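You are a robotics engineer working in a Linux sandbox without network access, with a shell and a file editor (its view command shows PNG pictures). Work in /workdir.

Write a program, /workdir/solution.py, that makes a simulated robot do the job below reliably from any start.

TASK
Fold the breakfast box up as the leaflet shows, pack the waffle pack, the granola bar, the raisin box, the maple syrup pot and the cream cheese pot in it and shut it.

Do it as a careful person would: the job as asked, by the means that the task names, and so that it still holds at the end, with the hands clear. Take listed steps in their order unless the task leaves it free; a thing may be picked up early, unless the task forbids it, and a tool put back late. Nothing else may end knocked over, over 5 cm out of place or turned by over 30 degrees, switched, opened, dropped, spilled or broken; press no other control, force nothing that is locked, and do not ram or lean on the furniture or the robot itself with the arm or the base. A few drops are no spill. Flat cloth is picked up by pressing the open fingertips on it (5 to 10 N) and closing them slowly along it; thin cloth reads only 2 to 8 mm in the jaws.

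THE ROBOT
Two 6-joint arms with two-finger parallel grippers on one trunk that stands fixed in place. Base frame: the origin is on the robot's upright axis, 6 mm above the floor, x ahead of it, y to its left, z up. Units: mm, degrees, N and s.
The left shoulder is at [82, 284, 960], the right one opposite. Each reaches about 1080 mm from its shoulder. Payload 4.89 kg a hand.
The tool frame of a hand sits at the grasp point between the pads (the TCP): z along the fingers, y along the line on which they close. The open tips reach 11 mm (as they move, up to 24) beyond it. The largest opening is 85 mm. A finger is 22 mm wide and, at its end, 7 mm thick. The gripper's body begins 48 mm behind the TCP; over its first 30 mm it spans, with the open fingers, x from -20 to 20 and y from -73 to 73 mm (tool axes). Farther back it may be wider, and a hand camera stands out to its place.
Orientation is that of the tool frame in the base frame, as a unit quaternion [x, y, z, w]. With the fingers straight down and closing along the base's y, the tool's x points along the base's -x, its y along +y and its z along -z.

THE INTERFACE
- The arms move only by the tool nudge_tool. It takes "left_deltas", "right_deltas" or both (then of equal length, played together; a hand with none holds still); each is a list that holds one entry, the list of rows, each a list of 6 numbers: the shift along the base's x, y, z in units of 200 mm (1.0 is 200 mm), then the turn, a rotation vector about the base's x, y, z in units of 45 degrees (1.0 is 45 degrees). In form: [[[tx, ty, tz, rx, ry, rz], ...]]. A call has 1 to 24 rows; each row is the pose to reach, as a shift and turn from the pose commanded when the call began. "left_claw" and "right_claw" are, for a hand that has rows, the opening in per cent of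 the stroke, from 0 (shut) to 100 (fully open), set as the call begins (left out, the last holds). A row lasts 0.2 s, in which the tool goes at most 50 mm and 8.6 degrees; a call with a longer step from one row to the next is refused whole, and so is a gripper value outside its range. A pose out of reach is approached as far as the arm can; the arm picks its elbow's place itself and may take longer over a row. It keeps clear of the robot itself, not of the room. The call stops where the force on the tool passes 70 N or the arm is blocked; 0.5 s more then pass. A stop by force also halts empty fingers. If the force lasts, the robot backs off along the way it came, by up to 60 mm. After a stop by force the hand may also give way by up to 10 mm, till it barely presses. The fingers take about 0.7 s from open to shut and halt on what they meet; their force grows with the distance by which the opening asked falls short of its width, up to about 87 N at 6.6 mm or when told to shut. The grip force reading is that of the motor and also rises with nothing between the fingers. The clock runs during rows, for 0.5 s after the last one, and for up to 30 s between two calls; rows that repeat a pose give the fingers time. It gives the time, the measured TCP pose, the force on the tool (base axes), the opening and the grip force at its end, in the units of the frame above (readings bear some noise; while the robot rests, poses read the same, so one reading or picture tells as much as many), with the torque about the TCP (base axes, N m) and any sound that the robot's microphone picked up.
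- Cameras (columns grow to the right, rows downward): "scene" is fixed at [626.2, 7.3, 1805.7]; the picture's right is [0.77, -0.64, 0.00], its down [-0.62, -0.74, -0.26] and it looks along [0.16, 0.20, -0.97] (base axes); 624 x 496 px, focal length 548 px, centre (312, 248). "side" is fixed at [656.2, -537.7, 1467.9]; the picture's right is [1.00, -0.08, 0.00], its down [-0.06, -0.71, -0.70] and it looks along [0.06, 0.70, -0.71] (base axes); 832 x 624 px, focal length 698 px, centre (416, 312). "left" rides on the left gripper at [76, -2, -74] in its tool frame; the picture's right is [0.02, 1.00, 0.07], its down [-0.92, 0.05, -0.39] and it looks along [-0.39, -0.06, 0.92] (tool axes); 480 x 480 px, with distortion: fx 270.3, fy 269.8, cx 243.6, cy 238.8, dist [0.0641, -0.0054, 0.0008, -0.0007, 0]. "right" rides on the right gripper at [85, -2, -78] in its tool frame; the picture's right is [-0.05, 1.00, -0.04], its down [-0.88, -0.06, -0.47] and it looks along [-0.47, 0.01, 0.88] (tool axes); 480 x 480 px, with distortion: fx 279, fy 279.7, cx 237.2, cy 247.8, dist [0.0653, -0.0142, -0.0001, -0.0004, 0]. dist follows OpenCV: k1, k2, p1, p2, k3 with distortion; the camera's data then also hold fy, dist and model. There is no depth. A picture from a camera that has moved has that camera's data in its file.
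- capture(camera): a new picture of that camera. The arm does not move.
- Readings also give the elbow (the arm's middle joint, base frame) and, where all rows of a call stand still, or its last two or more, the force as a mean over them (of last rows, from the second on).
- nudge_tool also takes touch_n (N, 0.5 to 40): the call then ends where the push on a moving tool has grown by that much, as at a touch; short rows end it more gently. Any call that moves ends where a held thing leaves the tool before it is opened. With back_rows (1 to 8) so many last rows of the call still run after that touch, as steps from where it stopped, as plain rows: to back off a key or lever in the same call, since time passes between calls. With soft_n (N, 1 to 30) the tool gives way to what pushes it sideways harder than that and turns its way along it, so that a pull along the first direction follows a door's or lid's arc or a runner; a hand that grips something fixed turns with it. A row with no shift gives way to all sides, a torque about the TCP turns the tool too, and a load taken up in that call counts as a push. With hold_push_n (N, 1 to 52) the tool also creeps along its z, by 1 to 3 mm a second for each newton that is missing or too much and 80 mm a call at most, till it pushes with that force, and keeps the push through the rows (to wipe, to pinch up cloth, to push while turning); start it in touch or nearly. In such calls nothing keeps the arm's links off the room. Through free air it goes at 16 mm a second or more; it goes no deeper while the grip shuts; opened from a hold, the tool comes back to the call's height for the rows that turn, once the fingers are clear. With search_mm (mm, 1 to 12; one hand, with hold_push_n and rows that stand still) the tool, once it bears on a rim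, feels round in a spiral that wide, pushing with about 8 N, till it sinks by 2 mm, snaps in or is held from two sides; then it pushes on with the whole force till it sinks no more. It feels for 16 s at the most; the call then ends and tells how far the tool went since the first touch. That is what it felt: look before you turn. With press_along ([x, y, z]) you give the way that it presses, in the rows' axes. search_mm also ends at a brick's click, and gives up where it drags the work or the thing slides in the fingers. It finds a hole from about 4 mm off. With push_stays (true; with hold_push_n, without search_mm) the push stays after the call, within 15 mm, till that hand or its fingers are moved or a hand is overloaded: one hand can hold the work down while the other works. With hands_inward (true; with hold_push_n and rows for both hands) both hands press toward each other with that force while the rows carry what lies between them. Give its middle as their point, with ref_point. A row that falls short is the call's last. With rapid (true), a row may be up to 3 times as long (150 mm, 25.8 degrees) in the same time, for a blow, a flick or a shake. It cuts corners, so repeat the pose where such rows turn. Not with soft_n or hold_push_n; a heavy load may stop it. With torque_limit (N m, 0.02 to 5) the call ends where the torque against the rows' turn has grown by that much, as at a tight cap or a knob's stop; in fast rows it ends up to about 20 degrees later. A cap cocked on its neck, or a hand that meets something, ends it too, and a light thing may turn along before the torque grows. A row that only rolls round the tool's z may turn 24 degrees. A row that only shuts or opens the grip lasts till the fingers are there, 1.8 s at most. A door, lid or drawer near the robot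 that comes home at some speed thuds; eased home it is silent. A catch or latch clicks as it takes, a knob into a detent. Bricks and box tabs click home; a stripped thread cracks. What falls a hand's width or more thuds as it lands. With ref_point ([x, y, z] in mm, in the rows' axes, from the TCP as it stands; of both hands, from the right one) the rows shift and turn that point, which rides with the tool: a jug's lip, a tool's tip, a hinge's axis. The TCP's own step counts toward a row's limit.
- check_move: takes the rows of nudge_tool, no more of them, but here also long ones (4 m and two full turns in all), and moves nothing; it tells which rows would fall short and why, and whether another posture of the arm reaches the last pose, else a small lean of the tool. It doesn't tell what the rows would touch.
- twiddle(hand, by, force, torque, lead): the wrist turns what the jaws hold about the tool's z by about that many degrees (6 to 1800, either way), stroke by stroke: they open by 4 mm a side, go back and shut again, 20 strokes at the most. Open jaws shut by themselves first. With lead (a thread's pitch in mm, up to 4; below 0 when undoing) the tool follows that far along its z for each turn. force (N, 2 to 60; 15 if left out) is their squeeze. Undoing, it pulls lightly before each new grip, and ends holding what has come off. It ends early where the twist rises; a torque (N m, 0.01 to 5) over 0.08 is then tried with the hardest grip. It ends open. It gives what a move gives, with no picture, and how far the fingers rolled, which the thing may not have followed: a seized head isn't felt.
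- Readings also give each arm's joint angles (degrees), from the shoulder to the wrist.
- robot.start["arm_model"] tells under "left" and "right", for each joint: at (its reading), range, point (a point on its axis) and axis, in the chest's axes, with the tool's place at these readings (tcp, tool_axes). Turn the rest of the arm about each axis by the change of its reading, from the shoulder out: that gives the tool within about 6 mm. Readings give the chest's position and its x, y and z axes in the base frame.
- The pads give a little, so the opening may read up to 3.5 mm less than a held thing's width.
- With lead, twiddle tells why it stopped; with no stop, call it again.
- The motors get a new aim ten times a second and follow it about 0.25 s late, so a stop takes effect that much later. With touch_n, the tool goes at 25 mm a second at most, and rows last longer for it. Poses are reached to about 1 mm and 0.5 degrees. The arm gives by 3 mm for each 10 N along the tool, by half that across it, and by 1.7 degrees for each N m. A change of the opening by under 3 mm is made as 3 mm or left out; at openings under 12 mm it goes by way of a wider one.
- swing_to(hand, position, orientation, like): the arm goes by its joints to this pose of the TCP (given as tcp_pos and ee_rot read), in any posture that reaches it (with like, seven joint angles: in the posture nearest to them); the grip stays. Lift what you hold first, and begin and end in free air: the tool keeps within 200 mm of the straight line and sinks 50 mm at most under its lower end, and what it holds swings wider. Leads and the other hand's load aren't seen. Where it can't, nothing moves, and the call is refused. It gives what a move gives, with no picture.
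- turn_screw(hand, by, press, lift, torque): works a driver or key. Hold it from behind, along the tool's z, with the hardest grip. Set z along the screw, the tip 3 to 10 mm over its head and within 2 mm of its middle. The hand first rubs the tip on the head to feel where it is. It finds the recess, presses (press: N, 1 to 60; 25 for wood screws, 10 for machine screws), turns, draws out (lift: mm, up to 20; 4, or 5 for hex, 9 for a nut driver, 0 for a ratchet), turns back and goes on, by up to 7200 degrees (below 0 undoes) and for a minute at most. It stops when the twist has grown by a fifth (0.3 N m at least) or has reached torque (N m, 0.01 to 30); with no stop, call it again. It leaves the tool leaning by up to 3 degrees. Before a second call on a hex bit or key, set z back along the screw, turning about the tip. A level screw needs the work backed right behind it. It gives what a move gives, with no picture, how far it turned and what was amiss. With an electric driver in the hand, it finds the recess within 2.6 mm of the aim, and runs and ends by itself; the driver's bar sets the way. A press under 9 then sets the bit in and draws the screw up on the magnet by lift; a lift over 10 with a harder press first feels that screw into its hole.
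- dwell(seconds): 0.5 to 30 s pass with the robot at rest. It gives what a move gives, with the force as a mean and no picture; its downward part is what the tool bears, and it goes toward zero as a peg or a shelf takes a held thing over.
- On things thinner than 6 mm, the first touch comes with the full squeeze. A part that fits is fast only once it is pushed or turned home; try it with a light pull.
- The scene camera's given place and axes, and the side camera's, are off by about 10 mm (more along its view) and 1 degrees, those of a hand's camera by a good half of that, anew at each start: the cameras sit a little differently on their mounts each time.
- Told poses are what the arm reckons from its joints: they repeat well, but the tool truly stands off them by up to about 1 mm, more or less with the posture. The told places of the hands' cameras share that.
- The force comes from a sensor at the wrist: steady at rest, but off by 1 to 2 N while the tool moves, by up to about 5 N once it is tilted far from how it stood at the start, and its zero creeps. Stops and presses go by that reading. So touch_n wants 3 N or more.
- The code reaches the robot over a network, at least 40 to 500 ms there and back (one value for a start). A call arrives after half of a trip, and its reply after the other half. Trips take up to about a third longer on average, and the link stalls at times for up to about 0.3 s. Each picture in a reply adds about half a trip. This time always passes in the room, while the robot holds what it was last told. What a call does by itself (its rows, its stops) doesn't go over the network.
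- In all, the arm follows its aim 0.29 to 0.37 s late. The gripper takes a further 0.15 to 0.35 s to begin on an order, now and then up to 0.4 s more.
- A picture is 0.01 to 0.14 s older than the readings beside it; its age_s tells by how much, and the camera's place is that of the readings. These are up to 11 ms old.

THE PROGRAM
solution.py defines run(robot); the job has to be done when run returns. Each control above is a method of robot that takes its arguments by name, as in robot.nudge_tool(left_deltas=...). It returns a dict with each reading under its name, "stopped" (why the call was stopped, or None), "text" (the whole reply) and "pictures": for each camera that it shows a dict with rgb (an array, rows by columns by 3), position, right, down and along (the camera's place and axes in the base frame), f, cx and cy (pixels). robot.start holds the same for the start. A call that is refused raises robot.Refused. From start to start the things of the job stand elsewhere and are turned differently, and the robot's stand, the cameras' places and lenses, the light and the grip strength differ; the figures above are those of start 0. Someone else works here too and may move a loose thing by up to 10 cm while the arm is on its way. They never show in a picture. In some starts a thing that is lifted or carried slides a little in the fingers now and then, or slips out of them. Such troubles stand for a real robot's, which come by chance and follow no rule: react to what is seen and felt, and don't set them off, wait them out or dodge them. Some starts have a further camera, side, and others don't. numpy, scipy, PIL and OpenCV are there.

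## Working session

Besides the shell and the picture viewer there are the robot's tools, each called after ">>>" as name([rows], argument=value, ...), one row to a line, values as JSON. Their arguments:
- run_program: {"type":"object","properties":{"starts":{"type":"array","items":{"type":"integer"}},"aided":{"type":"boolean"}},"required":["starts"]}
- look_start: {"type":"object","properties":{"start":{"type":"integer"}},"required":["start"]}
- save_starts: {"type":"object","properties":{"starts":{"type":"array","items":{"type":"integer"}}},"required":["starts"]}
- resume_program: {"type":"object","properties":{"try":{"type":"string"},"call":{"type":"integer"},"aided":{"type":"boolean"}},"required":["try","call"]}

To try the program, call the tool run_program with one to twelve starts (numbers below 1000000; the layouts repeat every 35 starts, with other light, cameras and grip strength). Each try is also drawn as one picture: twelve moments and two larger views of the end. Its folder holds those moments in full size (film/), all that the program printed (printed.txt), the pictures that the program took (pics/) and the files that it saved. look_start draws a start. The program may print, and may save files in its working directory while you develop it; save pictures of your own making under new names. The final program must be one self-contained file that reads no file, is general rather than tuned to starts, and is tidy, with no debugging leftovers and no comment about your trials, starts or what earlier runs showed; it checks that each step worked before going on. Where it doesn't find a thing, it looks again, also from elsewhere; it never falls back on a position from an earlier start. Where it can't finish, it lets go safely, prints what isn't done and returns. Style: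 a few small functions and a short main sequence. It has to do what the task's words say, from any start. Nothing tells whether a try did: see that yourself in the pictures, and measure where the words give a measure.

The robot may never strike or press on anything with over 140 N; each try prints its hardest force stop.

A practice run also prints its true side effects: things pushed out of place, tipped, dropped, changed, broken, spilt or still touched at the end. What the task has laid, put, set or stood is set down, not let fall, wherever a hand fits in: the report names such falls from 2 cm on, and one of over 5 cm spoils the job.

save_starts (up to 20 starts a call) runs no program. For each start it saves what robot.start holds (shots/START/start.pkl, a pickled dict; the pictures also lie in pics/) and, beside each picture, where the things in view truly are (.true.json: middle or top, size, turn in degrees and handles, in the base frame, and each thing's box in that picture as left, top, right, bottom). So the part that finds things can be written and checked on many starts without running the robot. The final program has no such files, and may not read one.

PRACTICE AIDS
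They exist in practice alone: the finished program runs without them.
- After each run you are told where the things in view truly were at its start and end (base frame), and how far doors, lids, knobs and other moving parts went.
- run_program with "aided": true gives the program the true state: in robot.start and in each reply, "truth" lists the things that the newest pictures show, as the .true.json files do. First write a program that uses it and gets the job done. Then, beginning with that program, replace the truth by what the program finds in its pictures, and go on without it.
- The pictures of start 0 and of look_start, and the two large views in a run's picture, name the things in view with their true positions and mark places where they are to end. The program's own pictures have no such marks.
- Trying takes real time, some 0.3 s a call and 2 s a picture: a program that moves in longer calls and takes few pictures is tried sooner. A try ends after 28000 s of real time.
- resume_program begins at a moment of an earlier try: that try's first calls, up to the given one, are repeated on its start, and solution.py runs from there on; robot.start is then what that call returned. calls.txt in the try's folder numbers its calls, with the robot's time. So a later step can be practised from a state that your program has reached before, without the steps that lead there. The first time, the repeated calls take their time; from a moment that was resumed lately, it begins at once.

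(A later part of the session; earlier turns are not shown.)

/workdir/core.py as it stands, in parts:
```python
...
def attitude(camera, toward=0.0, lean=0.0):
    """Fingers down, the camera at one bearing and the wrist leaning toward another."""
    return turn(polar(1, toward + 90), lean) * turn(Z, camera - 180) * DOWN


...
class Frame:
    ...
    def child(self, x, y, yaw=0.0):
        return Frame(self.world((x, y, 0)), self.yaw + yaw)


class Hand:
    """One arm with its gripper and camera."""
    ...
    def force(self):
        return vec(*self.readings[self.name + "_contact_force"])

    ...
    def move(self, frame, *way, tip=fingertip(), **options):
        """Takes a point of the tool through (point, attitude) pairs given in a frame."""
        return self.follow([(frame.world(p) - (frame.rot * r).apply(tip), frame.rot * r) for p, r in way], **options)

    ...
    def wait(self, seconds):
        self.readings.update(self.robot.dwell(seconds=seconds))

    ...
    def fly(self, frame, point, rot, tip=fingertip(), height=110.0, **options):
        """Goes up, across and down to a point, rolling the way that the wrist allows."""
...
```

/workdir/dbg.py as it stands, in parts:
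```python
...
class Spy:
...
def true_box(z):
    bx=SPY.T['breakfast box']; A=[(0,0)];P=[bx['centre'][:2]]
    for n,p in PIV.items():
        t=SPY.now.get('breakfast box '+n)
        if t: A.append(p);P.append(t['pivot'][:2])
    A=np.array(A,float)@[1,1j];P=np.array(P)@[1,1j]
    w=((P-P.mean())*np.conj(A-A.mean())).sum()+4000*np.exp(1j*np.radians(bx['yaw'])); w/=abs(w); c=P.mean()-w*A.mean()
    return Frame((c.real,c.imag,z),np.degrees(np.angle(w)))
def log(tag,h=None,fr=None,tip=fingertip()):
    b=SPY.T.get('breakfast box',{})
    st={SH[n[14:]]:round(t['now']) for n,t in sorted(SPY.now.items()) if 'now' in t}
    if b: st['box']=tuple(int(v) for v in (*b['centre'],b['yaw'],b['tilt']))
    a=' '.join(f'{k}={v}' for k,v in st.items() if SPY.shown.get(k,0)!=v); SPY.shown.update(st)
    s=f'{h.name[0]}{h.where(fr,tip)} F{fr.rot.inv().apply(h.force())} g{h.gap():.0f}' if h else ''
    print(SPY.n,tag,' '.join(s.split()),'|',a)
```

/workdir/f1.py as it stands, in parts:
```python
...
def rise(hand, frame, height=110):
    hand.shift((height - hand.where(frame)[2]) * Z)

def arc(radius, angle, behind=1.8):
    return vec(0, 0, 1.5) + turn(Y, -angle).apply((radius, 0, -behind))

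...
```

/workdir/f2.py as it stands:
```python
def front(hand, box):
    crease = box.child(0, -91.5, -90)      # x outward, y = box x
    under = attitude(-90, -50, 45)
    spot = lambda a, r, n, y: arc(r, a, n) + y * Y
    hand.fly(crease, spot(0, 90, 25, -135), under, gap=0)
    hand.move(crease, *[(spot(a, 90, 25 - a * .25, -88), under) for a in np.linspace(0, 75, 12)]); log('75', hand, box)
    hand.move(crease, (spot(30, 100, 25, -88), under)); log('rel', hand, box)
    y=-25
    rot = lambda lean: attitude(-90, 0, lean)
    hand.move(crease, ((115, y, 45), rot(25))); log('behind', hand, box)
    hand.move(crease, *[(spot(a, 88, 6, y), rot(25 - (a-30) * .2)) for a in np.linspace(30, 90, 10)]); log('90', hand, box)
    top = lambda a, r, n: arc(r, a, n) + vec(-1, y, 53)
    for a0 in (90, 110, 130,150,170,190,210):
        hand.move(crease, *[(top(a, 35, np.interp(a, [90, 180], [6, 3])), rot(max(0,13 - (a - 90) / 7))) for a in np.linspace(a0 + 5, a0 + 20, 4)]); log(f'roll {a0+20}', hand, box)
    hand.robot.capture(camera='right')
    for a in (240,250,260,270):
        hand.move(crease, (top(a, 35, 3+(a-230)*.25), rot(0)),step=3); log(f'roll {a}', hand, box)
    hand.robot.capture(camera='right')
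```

View /workdir/v/a.png

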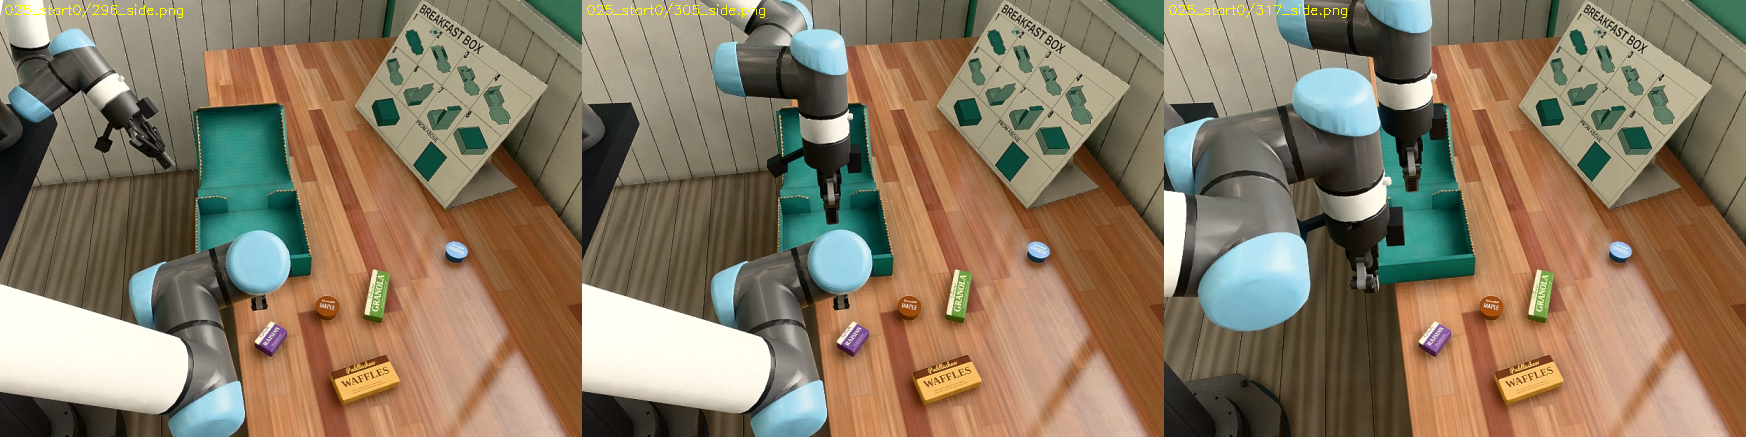

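```bash
cd /workdir
cat > g3.py <<'E'
def run(robot):
    robot=Spy(robot); rd=dict(robot.start); L,R=Hand(robot,'left',rd),Hand(robot,'right',rd)
    z=734.1; R.wait(.5); box=true_box(z); hand=L
    crease = box.child(0, 91.5, 90)
    spot = lambda a, r, n, y: arc(r, a, n) + y * Y
    rot = lambda lean: attitude(90, 0, lean)
    R.move(box,((0,-98,30),attitude(180,-90,45))); log('back',R,box)
    hand.fly(crease,arc(265,20,25),rot(50),height=230); log('behind',hand,box)
    hand.move(crease,*[(arc(200,a,np.interp(a,[25,70],[25,6])),rot(50-(a-20)/7)) for a in np.linspace(20, 90, 12)]); log('90', hand, box)
    lid = lambda a, r, n: arc(r, 90+a, n) + 53.1*Z
    for a0 in (0,20,40,50,60,70,75,80,85):
        a1=a0+(20 if a0<40 else 10 if a0<70 else 5)
        hand.move(crease,*[(lid(a,145-a/9,np.interp(a,[0,90],[6,2])),rot(40-a*.3)) for a in np.linspace(a0,a1,5)[1:]]); log(f'lid {a1} R{box.rot.inv().apply(R.force())}',hand,box)
        if a1==70: robot.capture(camera='right')
    for zz in (52,48):
        hand.move(crease,((-135,0,zz),rot(13)),step=2); log('press',hand,box)
    hand.wait(8); log('w',hand,box)
    robot.capture(camera='left')
    rise(hand,box,200); log('free',hand,box); R.fly(box,(-150,-300,200),attitude(180)); hand.wait(5); log('end')
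    robot.capture(camera='side')
E
cat core.py dbg.py f1.py f2.py g3.py > solution.py
```

```text
(no output)
```

>>> resume_program(try="025_start0", call=248, aided=true)

```text
start 0: the program ran to its end; ended at 558 s after 22 calls; force stops 0; side effects: none; picture: runs/026_start0/film.png
truly, at the start (base frame, mm): breakfast box middle [710.0, 246.0, 736.0], turned 6.0 degrees; waffle pack middle [809.0, -193.0, 744.0], turned 14.0 degrees; breakfast box inside top [709.0, 248.0, 737.0], turned 6.0 degrees; granola bar middle [861.0, -39.0, 743.0], turned 70.0 degrees; raisin box middle [667.0, -111.0, 744.0], turned 52.0 degrees; maple syrup pot middle [768.0, -60.0, 743.0], turned -18.0 degrees; cream cheese pot middle [1035.0, 48.0, 743.0], turned -37.0 degrees; breakfast box back wall middle [698.0, 364.0, 736.0], turned to -0.0 degrees (shut 90.0, open 0.0); breakfast box lid middle [687.0, 477.0, 736.0], turned to 0.0 degrees (shut 90.0, open 0.0); breakfast box left back ear middle [571.0, 351.0, 736.0], turned to 0.0 degrees (shut 90.0, open 0.0); breakfast box left lid wing middle [570.0, 469.0, 736.0], turned to 0.0 degrees (shut 90.0, open 0.0); breakfast box right back ear middle [826.0, 376.0, 736.0], turned to 0.0 degrees (shut 90.0, open 0.0); breakfast box right lid wing middle [804.0, 491.0, 736.0], turned to 0.0 degrees (shut 90.0, open 0.0); breakfast box left side middle [582.0, 234.0, 736.0], turned to 0.0 degrees (shut 90.0, open 0.0); breakfast box lid flap middle [677.0, 585.0, 736.0], turned to 0.0 degrees (shut 90.0, open 0.0); breakfast box right side middle [837.0, 259.0, 736.0], turned to 0.0 degrees (shut 90.0, open 0.0)
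truly, at the end (base frame, mm): breakfast box middle [743.0, 77.0, 736.0], turned -27.0 degrees; waffle pack middle [809.0, -193.0, 744.0], turned 14.0 degrees; breakfast box inside top [744.0, 78.0, 737.0], turned -27.0 degrees; granola bar middle [861.0, -39.0, 743.0], turned 70.0 degrees; raisin box middle [667.0, -111.0, 744.0], turned 52.0 degrees; maple syrup pot middle [791.0, -80.0, 743.0], turned -24.0 degrees; cream cheese pot middle [1035.0, 48.0, 743.0], turned -37.0 degrees; breakfast box lid flap middle [720.0, 33.0, 873.0], turned to 101.9 degrees (shut 90.0, open 0.0); breakfast box left lid wing middle [668.0, 132.0, 827.0], turned to 102.6 degrees (shut 90.0, open 0.0); breakfast box lid middle [757.0, 103.0, 841.0], turned to 60.4 degrees (shut 90.0, open 0.0); breakfast box wall top middle [702.0, -2.0, 789.0], turned to 92.3 degrees (shut 90.0, open 0.0); breakfast box left front ear middle [638.0, 32.0, 762.0], turned to 89.6 degrees (shut 90.0, open 0.0); breakfast box left side middle [653.0, 123.0, 762.0], turned to 90.0 degrees (shut 90.0, open 0.0); breakfast box inner wall middle [704.0, 1.0, 762.0], turned to 86.9 degrees (shut 90.0, open 0.0); breakfast box front wall middle [700.0, -5.0, 762.0], turned to 89.5 degrees (shut 90.0, open 0.0); breakfast box right lid wing middle [832.0, 47.0, 827.0], turned to 102.5 degrees (shut 90.0, open 0.0)
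truly, parts that move: breakfast box back wall turns from 90 (shut) to 0 (open) degrees: -0 at the start, -0.1 to 90.5 on the way, 90.4 at the end; breakfast box lid turns from 90 (shut) to 0 (open) degrees: 0 at the start, -0.4 to 92.1 on the way, 60.4 at the end; breakfast box left back ear turns from 90 (shut) to 0 (open) degrees: 0 at the start, 0 to 90 on the way, 90 at the end; breakfast box left lid wing turns from 90 (shut) to 0 (open) degrees: 0 at the start, 0 to 102.9 on the way, 102.6 at the end; breakfast box right back ear turns from 90 (shut) to 0 (open) degrees: 0 at the start, 0 to 86.9 on the way, 86.9 at the end; breakfast box right lid wing turns from 90 (shut) to 0 (open) degrees: 0 at the start, 0 to 102.8 on the way, 102.5 at the end; breakfast box left side turns from 90 (shut) to 0 (open) degrees: 0 at the start, 0 to 90 on the way, 90 at the end; breakfast box lid flap turns from 90 (shut) to 0 (open) degrees: 0 at the start, 0 to 102.3 on the way, 101.9 at the end
```

```bash
cd /workdir && ./lg; ./lp 3 3 .8
```

```text
2 back r[ -0. -97.7 30.5] F[ 1.5 -0.4 -0.8] g0 | BW=37 FW=90 IW=87 lbe=87 lw=103 LS=90 RS=90 WT=92 box=(642, 110, 736, 3, 0)
   ! 3 left hand out of reach, approached as far as the arm can: row 1 (row 1: the arm would meet the robot's body; short by 37.0 mm and 0.0 degrees)
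3 behind l[-152. 173.5 69.9] F[-0.6 -0.6 -1.2] g0 | flap=102
4 90 l[ -0.5 98.1 202.2] F[-0.5 0.5 0.1] g0 | lbe=90 LID=6 box=(681, 115, 757, -32, 10)
5 lid 20 R[ 1.2 -1.  -1.4] l[ -0.2 47.5 191.5] F[-0.2 1.5 0.7] g0 | LID=20 box=(720, 93, 763, -36, 18)
6 lid 40 R[ 1.1 -0.6 -1. ] l[ 0.1 4.8 165.6] F[0.7 0.5 0.2] g0 | LID=41 box=(744, 76, 769, -37, 21)
7 lid 50 R[ 0.9 -0.7 -0.9] l[ -0.3 -13.1 148.1] F[0.1 1. 0.4] g0 | BW=90 LID=53 box=(749, 74, 768, -36, 21)
8 lid 60 R[ 1.2 -0.5 -0.7] l[ -0.4 -26.1 127.2] F[0.4 0.3 0.4] g0 | LID=62 rw=102 box=(742, 76, 736, -28, 0)
9 lid 70 R[ 1.3  0.  -0.7] l[ 0.1 -36.6 105.1] F[0.1 0.4 0.8] g0 | LID=71 box=(743, 76, 736, -28, 0)
11 lid 75 R[ 1.6 -0.2 -0.7] l[ -0.1 -39.7 93.1] F[ 0.3 -0.2 0.7] g0 | LID=76
12 lid 80 R[ 1.3 -0.2 -0.8] l[ -0.2 -41.6 80.9] F[-0. -0.2 0.6] g0 | LID=80 box=(743, 76, 736, -27, 0)
13 lid 85 R[ 1.3 -0.3 -0.9] l[ 0.1 -43.2 69.1] F[0.1 0.4 0.2] g0 | LID=85
14 lid 90 R[ 1.3 -0.3 -0.6] l[ -0.3 -43.7 57.3] F[0.8 0.2 0.7] g0 | LID=89
15 press l[ -0.3 -43.6 52.6] F[0.6 0.1 0.4] g0 | LID=91
16 press l[ -0.2 -43.6 50.2] F[-0.1 0.3 3.5] g0 | LID=92
17 w l[ -0.1 -43.6 50.2] F[0. 0.2 3.2] g0 | 
19 free l[ -0.2 -43.1 198.8] F[-0.4 -0.5 -1. ] g0 | lfe=90 LID=61
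21 end  | LID=60 box=(743, 77, 736, -27, 0)
```

View /workdir/v/a.png

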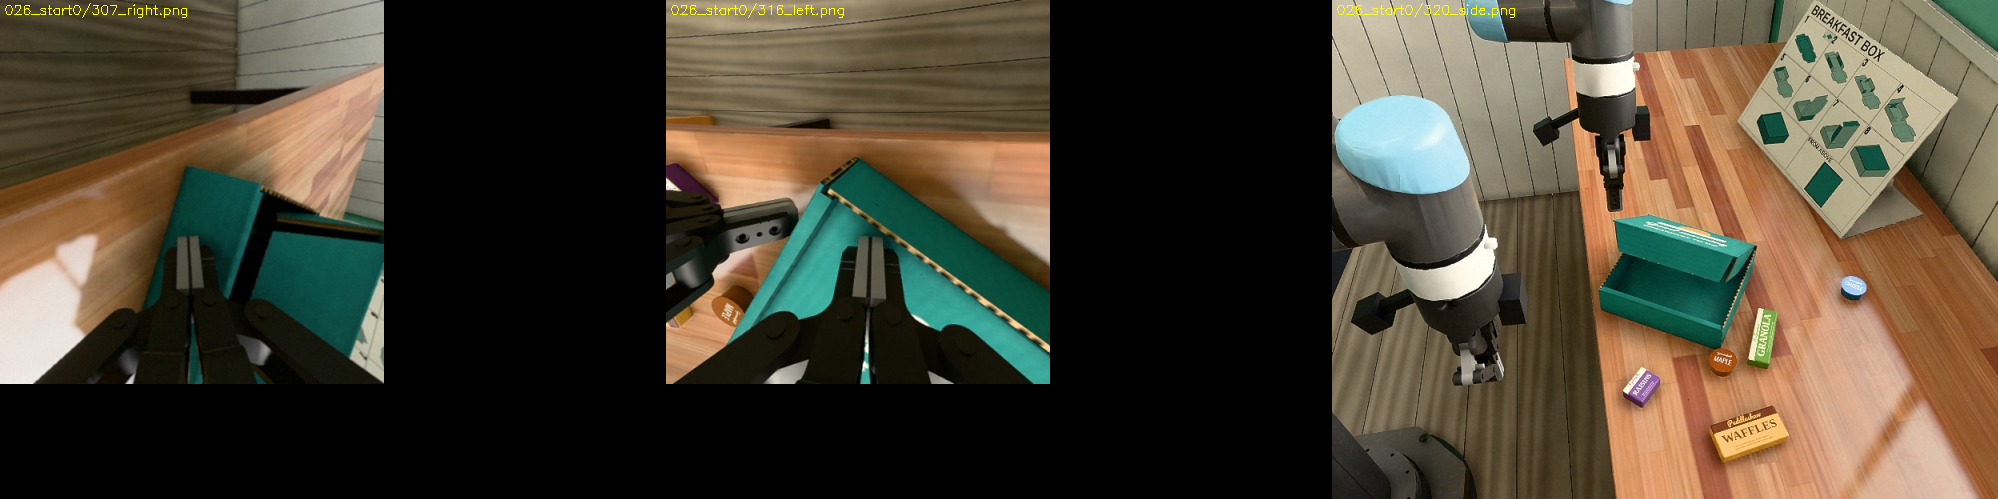

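```bash
cd /workdir && cat core.py dbg.py
```

```text
import cv2
import numpy as np
from scipy.optimize import least_squares
from scipy.spatial.transform import Rotation

X, Y, Z = np.eye(3)
DOWN = Rotation.from_quat([0, 1, 0, 0])     # fingers down, closing along y, camera toward -x


class Failed(Exception):
    """A step that could not be done."""


def vec(*values):
    return np.array(values, float)


def turn(axis, degrees):
    return Rotation.from_rotvec(np.radians(degrees) * axis)


def polar(radius, degrees):
    return turn(Z, degrees).apply(radius * X)


def attitude(camera, toward=0.0, lean=0.0):
    """Fingers down, the camera at one bearing and the wrist leaning toward another."""
    return turn(polar(1, toward + 90), lean) * turn(Z, camera - 180) * DOWN


def fingertip(gap=0.0, finger=0):
    """Tool point between the tips, or at the inner edge of the +y or -y finger's tip."""
    return vec(0, finger * gap / 2, np.sqrt(57.15 ** 2 - (gap / 2 - 5.7) ** 2) - 32.85)


class Frame:
    """A place and a heading on the table."""

    def __init__(self, origin, yaw=0.0):
        self.origin, self.yaw, self.rot = vec(*origin), yaw, turn(Z, yaw)

    def world(self, point):
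        return self.origin + self.rot.apply(point)

    def local(self, point):
        return self.rot.inv().apply(point - self.origin)

    def child(self, x, y, yaw=0.0):
        return Frame(self.world((x, y, 0)), self.yaw + yaw)


class Hand:
    """One arm with its gripper and camera."""

    def __init__(self, robot, name, readings):
        self.robot, self.name, self.readings = robot, name, readings
        self.aim = self.pose()

    def pose(self):
        return vec(*self.readings[self.name + "_tcp_pos"]), Rotation.from_quat(self.readings[self.name + "_ee_rot"])

    def force(self):
        return vec(*self.readings[self.name + "_contact_force"])

    def gap(self):
        return self.readings[self.name + "_finger_gap"]

    def where(self, frame, tip=fingertip()):
        position, rot = self.pose()
        return frame.local(position + rot.apply(tip))

    def rows(self, poses):
        position, rot = self.aim
        return {self.name + "_deltas": [[[*(p - position) / 200, *(r * rot.inv()).as_rotvec(degrees=True) / 45]
                                         for p, r in poses]]}

    def follow(self, way, gap=None, step=45.0, **options):
        """Goes straight through the TCP poses; tells whether it got to the end."""
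        poses, (p0, r0) = [], self.aim
        for p, r in way:
            twist = (r * r0.inv()).as_rotvec()
            count = int(max(np.linalg.norm(p - p0) / step, np.degrees(np.linalg.norm(twist)) / 8)) + 1
            poses += [(p0 + (p - p0) * t, Rotation.from_rotvec(twist * t) * r0) for t in np.arange(1, count + 1) / count]
            p0, r0 = p, r
        claw = {} if gap is None else {self.name + "_claw": float(np.clip(gap / 0.85, 0, 100))}
        for first in range(0, len(poses), 24):
            part = poses[first:first + 24]
            self.readings.update(self.robot.nudge_tool(**self.rows(part), **claw, **options))
            self.aim, claw = part[-1], {}
            lag = np.linalg.norm(self.pose()[0] - self.aim[0])
            if self.readings["stopped"] or lag > 2.5 + 0.7 * np.linalg.norm(self.force()):
                self.aim = self.pose()
                return False
        return True

    def move(self, frame, *way, tip=fingertip(), **options):
        """Takes a point of the tool through (point, attitude) pairs given in a frame."""
        return self.follow([(frame.world(p) - (frame.rot * r).apply(tip), frame.rot * r) for p, r in way], **options)

    def shift(self, by=0.0, **options):
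        return self.follow([(self.aim[0] + by, self.aim[1])], **options)

    def wait(self, seconds):
        self.readings.update(self.robot.dwell(seconds=seconds))

    def twist(self, position, rot):
        """The last joint's angle, roughly: zero with the camera toward the shoulder."""
        wrist = position - 242 * rot.apply(Z) - vec(60, 420 if self.name == "left" else -420, 0)
        ahead = np.arctan2(wrist[1], wrist[0]) + np.arcsin(133 / np.hypot(*wrist[:2])) * (1 if self.name == "left" else -1)
        across = rot.inv().apply(polar(1, np.degrees(ahead) + 90))
        return np.degrees(np.arctan2(across[0], across[1]))

    def fly(self, frame, point, rot, tip=fingertip(), height=110.0, **options):
        """Goes up, across and down to a point, rolling the way that the wrist allows."""
        p0, r0 = self.aim
        r1 = frame.rot * rot
        p1 = frame.world(point) - r1.apply(tip)
        over0, over1 = (vec(*p[:2], max(p[2], frame.origin[2] + height + 24)) for p in (p0, p1))
        roll = self.twist(p1, r1) - self.twist(p0, r0)
        tilt = (r1 * (r0 * turn(Z, roll)).inv()).as_rotvec()
        across = [(over0 + (over1 - over0) * t, Rotation.from_rotvec(tilt * t) * r0 * turn(Z, roll * t))
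                  for t in np.linspace(0, 1, 3)]
        return self.follow(across + [(p1, r1)], **options)
import builtins
np.set_printoptions(precision=1,suppress=True,linewidth=200)
LOG=open('log.txt','w')
def print(*a): builtins.print(*a,file=LOG,flush=True)
SH={'back wall':'BW','lid':'LID','left back ear':'lbe','left lid wing':'lw','right back ear':'rbe','right lid wing':'rw','left side':'LS','lid flap':'flap','right side':'RS','left front ear':'lfe','right front ear':'rfe','front wall':'FW','wall top':'WT','inner wall':'IW'}
PIV={'back wall':(0,91.5),'front wall':(0,-91.5),'left side':(-101.5,0),'right side':(101.5,0)}
class Spy:
    def __init__(s,robot):
        global SPY
        SPY=s; s.r=robot; s.start=robot.start; s.Refused=robot.Refused; s.T={}; s.n=0; s.shown={}; s.now={}; s.note(robot.start,'start')
    def note(s,r,name):
        if r.get('truth'):
            s.now={t['name']:t for t in r['truth']}; s.T.update(s.now)
        ex=[l for l in r['text'].split('\n') if l and not l.startswith(('time','left_','right_','chest')) and 'joints allow' not in l]
        if ex and name in('nudge_tool','dwell','swing_to'): print('   !',s.n,*[e[:170] for e in ex])
    def __getattr__(s,name):
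        def f(**k):
            r=getattr(s.r,name)(**k); s.n+=1; s.note(r,name); return r
        return f
def true_box(z):
    bx=SPY.T['breakfast box']; A=[(0,0)];P=[bx['centre'][:2]]
    for n,p in PIV.items():
        t=SPY.now.get('breakfast box '+n)
        if t: A.append(p);P.append(t['pivot'][:2])
    A=np.array(A,float)@[1,1j];P=np.array(P)@[1,1j]
    w=((P-P.mean())*np.conj(A-A.mean())).sum()+4000*np.exp(1j*np.radians(bx['yaw'])); w/=abs(w); c=P.mean()-w*A.mean()
    return Frame((c.real,c.imag,z),np.degrees(np.angle(w)))
def log(tag,h=None,fr=None,tip=fingertip()):
    b=SPY.T.get('breakfast box',{})
    st={SH[n[14:]]:round(t['now']) for n,t in sorted(SPY.now.items()) if 'now' in t}
    if b: st['box']=tuple(int(v) for v in (*b['centre'],b['yaw'],b['tilt']))
    a=' '.join(f'{k}={v}' for k,v in st.items() if SPY.shown.get(k,0)!=v); SPY.shown.update(st)
    s=f'{h.name[0]}{h.where(fr,tip)} F{fr.rot.inv().apply(h.force())} g{h.gap():.0f}' if h else ''
    print(SPY.n,tag,' '.join(s.split()),'|',a)
```

```bash
cd /workdir && cat f1.py f2.py g1.py g3_pinch.py g3.py; ls; ls runs
```

```text
def hold(hand, frame, x, y, rot, force=40.0):
    hand.fly(frame, (x, y, 12), rot, gap=0)
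    free = hand.force()
    hand.move(frame, ((x, y, -2), rot), step=6)
    for share in (.6, 1, 1):
        hand.shift((hand.force() - free - share * force * Z) / (4, 4, 2.5), step=5)
    log('hold', hand, frame)

def release(hand):
    hand.follow([(hand.pose()[0] + Z, hand.aim[1])], step=4)

def rise(hand, frame, height=110):
    hand.shift((height - hand.where(frame)[2]) * Z)

def arc(radius, angle, behind=1.8):
    return vec(0, 0, 1.5) + turn(Y, -angle).apply((radius, 0, -behind))

def scoop(hand, crease, width, side, push=12):
    tip, rot = fingertip(85, side), attitude(90 * side, 0, 3)
    hand.fly(crease, (width + 7, 0, 8), rot, tip=tip, gap=85, height=80)
    free = hand.force()
    felt = lambda a: crease.rot.inv().apply(hand.force() - free) @ turn(Y, -a).apply(X)
    hand.move(crease, ((width + 7, 0, -1.5), rot), tip=tip); log('down', hand, crease, tip)
    for radius in np.arange(width + 1, width - 14, -2.0):
        hand.move(crease, ((radius, 0, -1.5), rot), tip=tip, step=3)
        if felt(0) > 6: break
    radius += (felt(0) - push) / 4
    hand.move(crease, ((radius, 0, -1.5), rot), tip=tip); log('push', hand, crease, tip)
    for a in range(0, 36, 6):
        radius += np.clip((felt(a) - push) / 4, -1, 1)
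        hand.move(crease, (arc(radius, a + 6), rot), tip=tip, step=2)
        if a in (6,24): log('arc', hand, crease, tip)
    hand.move(crease, ((width + 10, 0, 30), rot), tip=tip); log('off', hand, crease, tip)

def fold(hand, crease, width, side, angle):
    scoop(hand, crease, width, side)
    tip = fingertip(85, side)
    at = lambda a: (arc(width - np.interp(a, [5, 45, 70], [3, 7, 11]), a), attitude(90 * side, 0, np.interp(a, [50, 120], [15, 25])))
    hand.move(crease, ((width + 10, 0, 1), at(0)[1]), *[at(a) for a in np.linspace(1, angle, 20)], tip=tip)
    asked = angle
    for _ in range(4):
        x, _, z = hand.where(crease, tip)
        asked += angle - np.degrees(np.arctan2(z - 1.5, x))
        hand.move(crease, at(min(asked, angle + 16)), tip=tip)
        hand.wait(2); log('dwell', hand, crease, tip)
    hand.move(crease, *[at(a) for a in (angle, 120, 90, 65)], (at(65)[0] + 40 * Z, at(65)[1]), tip=tip); log('rel', hand, crease, tip)

def drag(hand, box, goal, x, y, camera):
    rot = attitude(camera)
    hand.fly(box, (x, y, 25), rot, gap=40, height=80)
    hand.shift(gap=0); hand.wait(.5); log('grip', hand, box)
    way = [Frame(box.origin + (goal.origin - box.origin) * t, box.yaw + (goal.yaw - box.yaw) * t) for t in np.linspace(0, 1, 12)]
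    hand.follow([(f.world((x, y, 25+24)), f.rot * rot) for f in way]); log('drag', hand, goal)
    hand.shift(gap=40); rise(hand, goal); log('free', hand, goal)

def ear(hand, box, s, e, angle=147):
    hinge = lambda a: box.child(101.5 * s, 88.2 * e, 90 * e + s * e * a)
    pose = lambda a, side: (hinge(a).world((33, 0, 36 + 24)), hinge(a).rot * attitude(side))
    side = min((0, 180), key=lambda c: max(abs(hand.twist(*pose(a, c))) for a in range(0, angle + 10, 10)))
    hand.fly(hinge(0), (33, -8 * s * e, 36), attitude(side), gap=50, height=80)
    hand.follow([pose(0, side)], gap=0); hand.wait(.5); log('grip', hand, box)
    hand.follow([pose(a, side) for a in np.linspace(0, 90, 13)])
    hand.follow([pose(a, side) for a in np.linspace(90, angle, 9)]); log('ear', hand, box)
    hand.wait(7)
    hand.follow([pose(a, side) for a in np.linspace(angle, 88, 9)])
    hand.shift(gap=25); rise(hand, box, 80); log('ear rel', hand, box)

def park(hand, box):
    s = 1 if hand.name == 'left' else -1
    hand.fly(Frame(box.origin), (-60, s * 230, 170), attitude(180))
def front(hand, box):
    crease = box.child(0, -91.5, -90)      # x outward, y = box x
    under = attitude(-90, -50, 45)
    spot = lambda a, r, n, y: arc(r, a, n) + y * Y
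    hand.fly(crease, spot(0, 90, 25, -135), under, gap=0)
    hand.move(crease, *[(spot(a, 90, 25 - a * .25, -88), under) for a in np.linspace(0, 75, 12)]); log('75', hand, box)
    hand.move(crease, (spot(30, 100, 25, -88), under)); log('rel', hand, box)
    y=-25
    rot = lambda lean: attitude(-90, 0, lean)
    hand.move(crease, ((115, y, 45), rot(25))); log('behind', hand, box)
    hand.move(crease, *[(spot(a, 88, 6, y), rot(25 - (a-30) * .2)) for a in np.linspace(30, 90, 10)]); log('90', hand, box)
    top = lambda a, r, n: arc(r, a, n) + vec(-1, y, 53)
    for a0 in (90, 110, 130,150,170,190,210):
        hand.move(crease, *[(top(a, 35, np.interp(a, [90, 180], [6, 3])), rot(max(0,13 - (a - 90) / 7))) for a in np.linspace(a0 + 5, a0 + 20, 4)]); log(f'roll {a0+20}', hand, box)
    hand.robot.capture(camera='right')
    for a in (240,250,260,270):
        hand.move(crease, (top(a, 35, 3+(a-230)*.25), rot(0)),step=3); log(f'roll {a}', hand, box)
    hand.robot.capture(camera='right')
def run(robot):
    robot=Spy(robot); rd=dict(robot.start); L,R=Hand(robot,'left',rd),Hand(robot,'right',rd)
    z=734.1; box=true_box(z)
    hold(L,box,50,-15,attitude(180,90,25))
    fold(R,box.child(-101.5,-50,180),53,1,150)
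    release(L); park(L,box)
    box=true_box(z); goal=Frame((640,246,z),3)
    drag(R,box,goal,-50,-90); box=true_box(z)
    hold(R,box,-25,0,attitude(180,-100,25))
    fold(L,box.child(101.5,30,0),53,1,150)
    box=true_box(z)
    ear(L,box,1,1); 
    ear(L,box,-1,1)
    release(R); park(R,box)
    hold(L,box,-10,25,attitude(180,100,25))
    box=true_box(z)
    ear(R,box,1,-1); 
    ear(R,box,-1,-1)
    park(R,box); release(L)
    hold(L,box,15,25,attitude(180,95,22))
    front(R,true_box(z))
def run(robot):
    robot=Spy(robot); rd=dict(robot.start); L,R=Hand(robot,'left',rd),Hand(robot,'right',rd)
    z=734.1; R.wait(7); box=true_box(z); hand=R; log('s',R,box)
    crease = box.child(-25, -91.5, -90)
    rot = lambda lean: attitude(-90, 0, lean)
    top = lambda a, r, n: arc(r, a, n) + vec(-1, 0, 53)
    R.aim=(crease.world(top(230,35,3))+24*Z,crease.rot*rot(0))
    hand.move(crease, *[(top(a, 35, 3), rot(0)) for a in (210,190,170)],((-25,0,100),rot(0))); log('rel',R,box)
    G=44; tip=fingertip(G)
    def on(a,u,r): return arc(r,a,-u), rot(90-a)
    hand.move(crease, on(53,16,80),tip=tip,gap=G); log('over',R,box,tip)
    hand.move(crease, on(53,16,62),tip=tip,step=6); log('on',R,box,tip)
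    hand.move(crease, on(60,16,48),tip=tip,step=6); log('on',R,box,tip)
    hand.move(crease, on(75,20,45),on(90,20,42),tip=tip,step=6); log('up',R,box,tip)
    hand.move(crease, on(90,20,28),tip=tip,step=4); log('dn',R,box,tip)
    release(L); rise(L,box)
    for g,r in ((36,20),(30,9)):
        hand.move(crease, on(90,g/2-2,r),tip=fingertip(g),gap=g,step=3); log('pinch',R,box,fingertip(g)); print(rd['right_grip_force'],rd['right_finger_gap'])
    hand.move(crease, on(90,3.4,10),gap=0,step=3); log('pinch',R,box); print(rd['right_grip_force'],rd['right_finger_gap'])
    hand.wait(2); log('w',R,box); print(rd['right_grip_force'],rd['right_finger_gap'])
    hand.shift(gap=40); log('open',R,box); rise(R,box,75); log('free',R,box)
    hand.move(crease, on(90,5,65),gap=0)
    for zz in (54,48,42,36):
        hand.move(crease, on(90,5,zz),step=3); log('top',R,box)
    hand.wait(3); log('top',R,box)
    rise(R,box); log('free',R,box)
    robot.capture(camera='left')
def run(robot):
    robot=Spy(robot); rd=dict(robot.start); L,R=Hand(robot,'left',rd),Hand(robot,'right',rd)
    z=734.1; R.wait(.5); box=true_box(z); hand=L
    crease = box.child(0, 91.5, 90)
    spot = lambda a, r, n, y: arc(r, a, n) + y * Y
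    rot = lambda lean: attitude(90, 0, lean)
    R.move(box,((0,-98,30),attitude(180,-90,45))); log('back',R,box)
    hand.fly(crease,arc(265,20,25),rot(50),height=230); log('behind',hand,box)
    hand.move(crease,*[(arc(200,a,np.interp(a,[25,70],[25,6])),rot(50-(a-20)/7)) for a in np.linspace(20, 90, 12)]); log('90', hand, box)
    lid = lambda a, r, n: arc(r, 90+a, n) + 53.1*Z
    for a0 in (0,20,40,50,60,70,75,80,85):
        a1=a0+(20 if a0<40 else 10 if a0<70 else 5)
        hand.move(crease,*[(lid(a,145-a/9,np.interp(a,[0,90],[6,2])),rot(40-a*.3)) for a in np.linspace(a0,a1,5)[1:]]); log(f'lid {a1} R{box.rot.inv().apply(R.force())}',hand,box)
        if a1==70: robot.capture(camera='right')
    for zz in (52,48):
        hand.move(crease,((-135,0,zz),rot(13)),step=2); log('press',hand,box)
    hand.wait(8); log('w',hand,box)
    robot.capture(camera='left')
    rise(hand,box,200); log('free',hand,box); R.fly(box,(-150,-300,200),attitude(180)); hand.wait(5); log('end')
    robot.capture(camera='side')
core.py
dbg.py
e1.py
e2.py
e3.py
e4.py
e5.py
f1.py
f2.py
g1.py
g2.py
g3.py
g3_pinch.py
lg
lib.py
lib2.py
lp
m.py
mont.py
mont2.py
ortho.py
parts.py
pics
runs
shots
solution.py
start0
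t1.py
v
vis0.py
003_start0
004_start0
005_start0
006_start0
007_start0
008_start0
009_start0
010_start0
011_start0
013_start0
014_start0
015_start0
016_start0
017_start0
018_start0
019_start14
019_start2
019_start33
019_start35
020_start0
021_start0
022_start0
023_start0
024_start0
025_start0
026_start0
```

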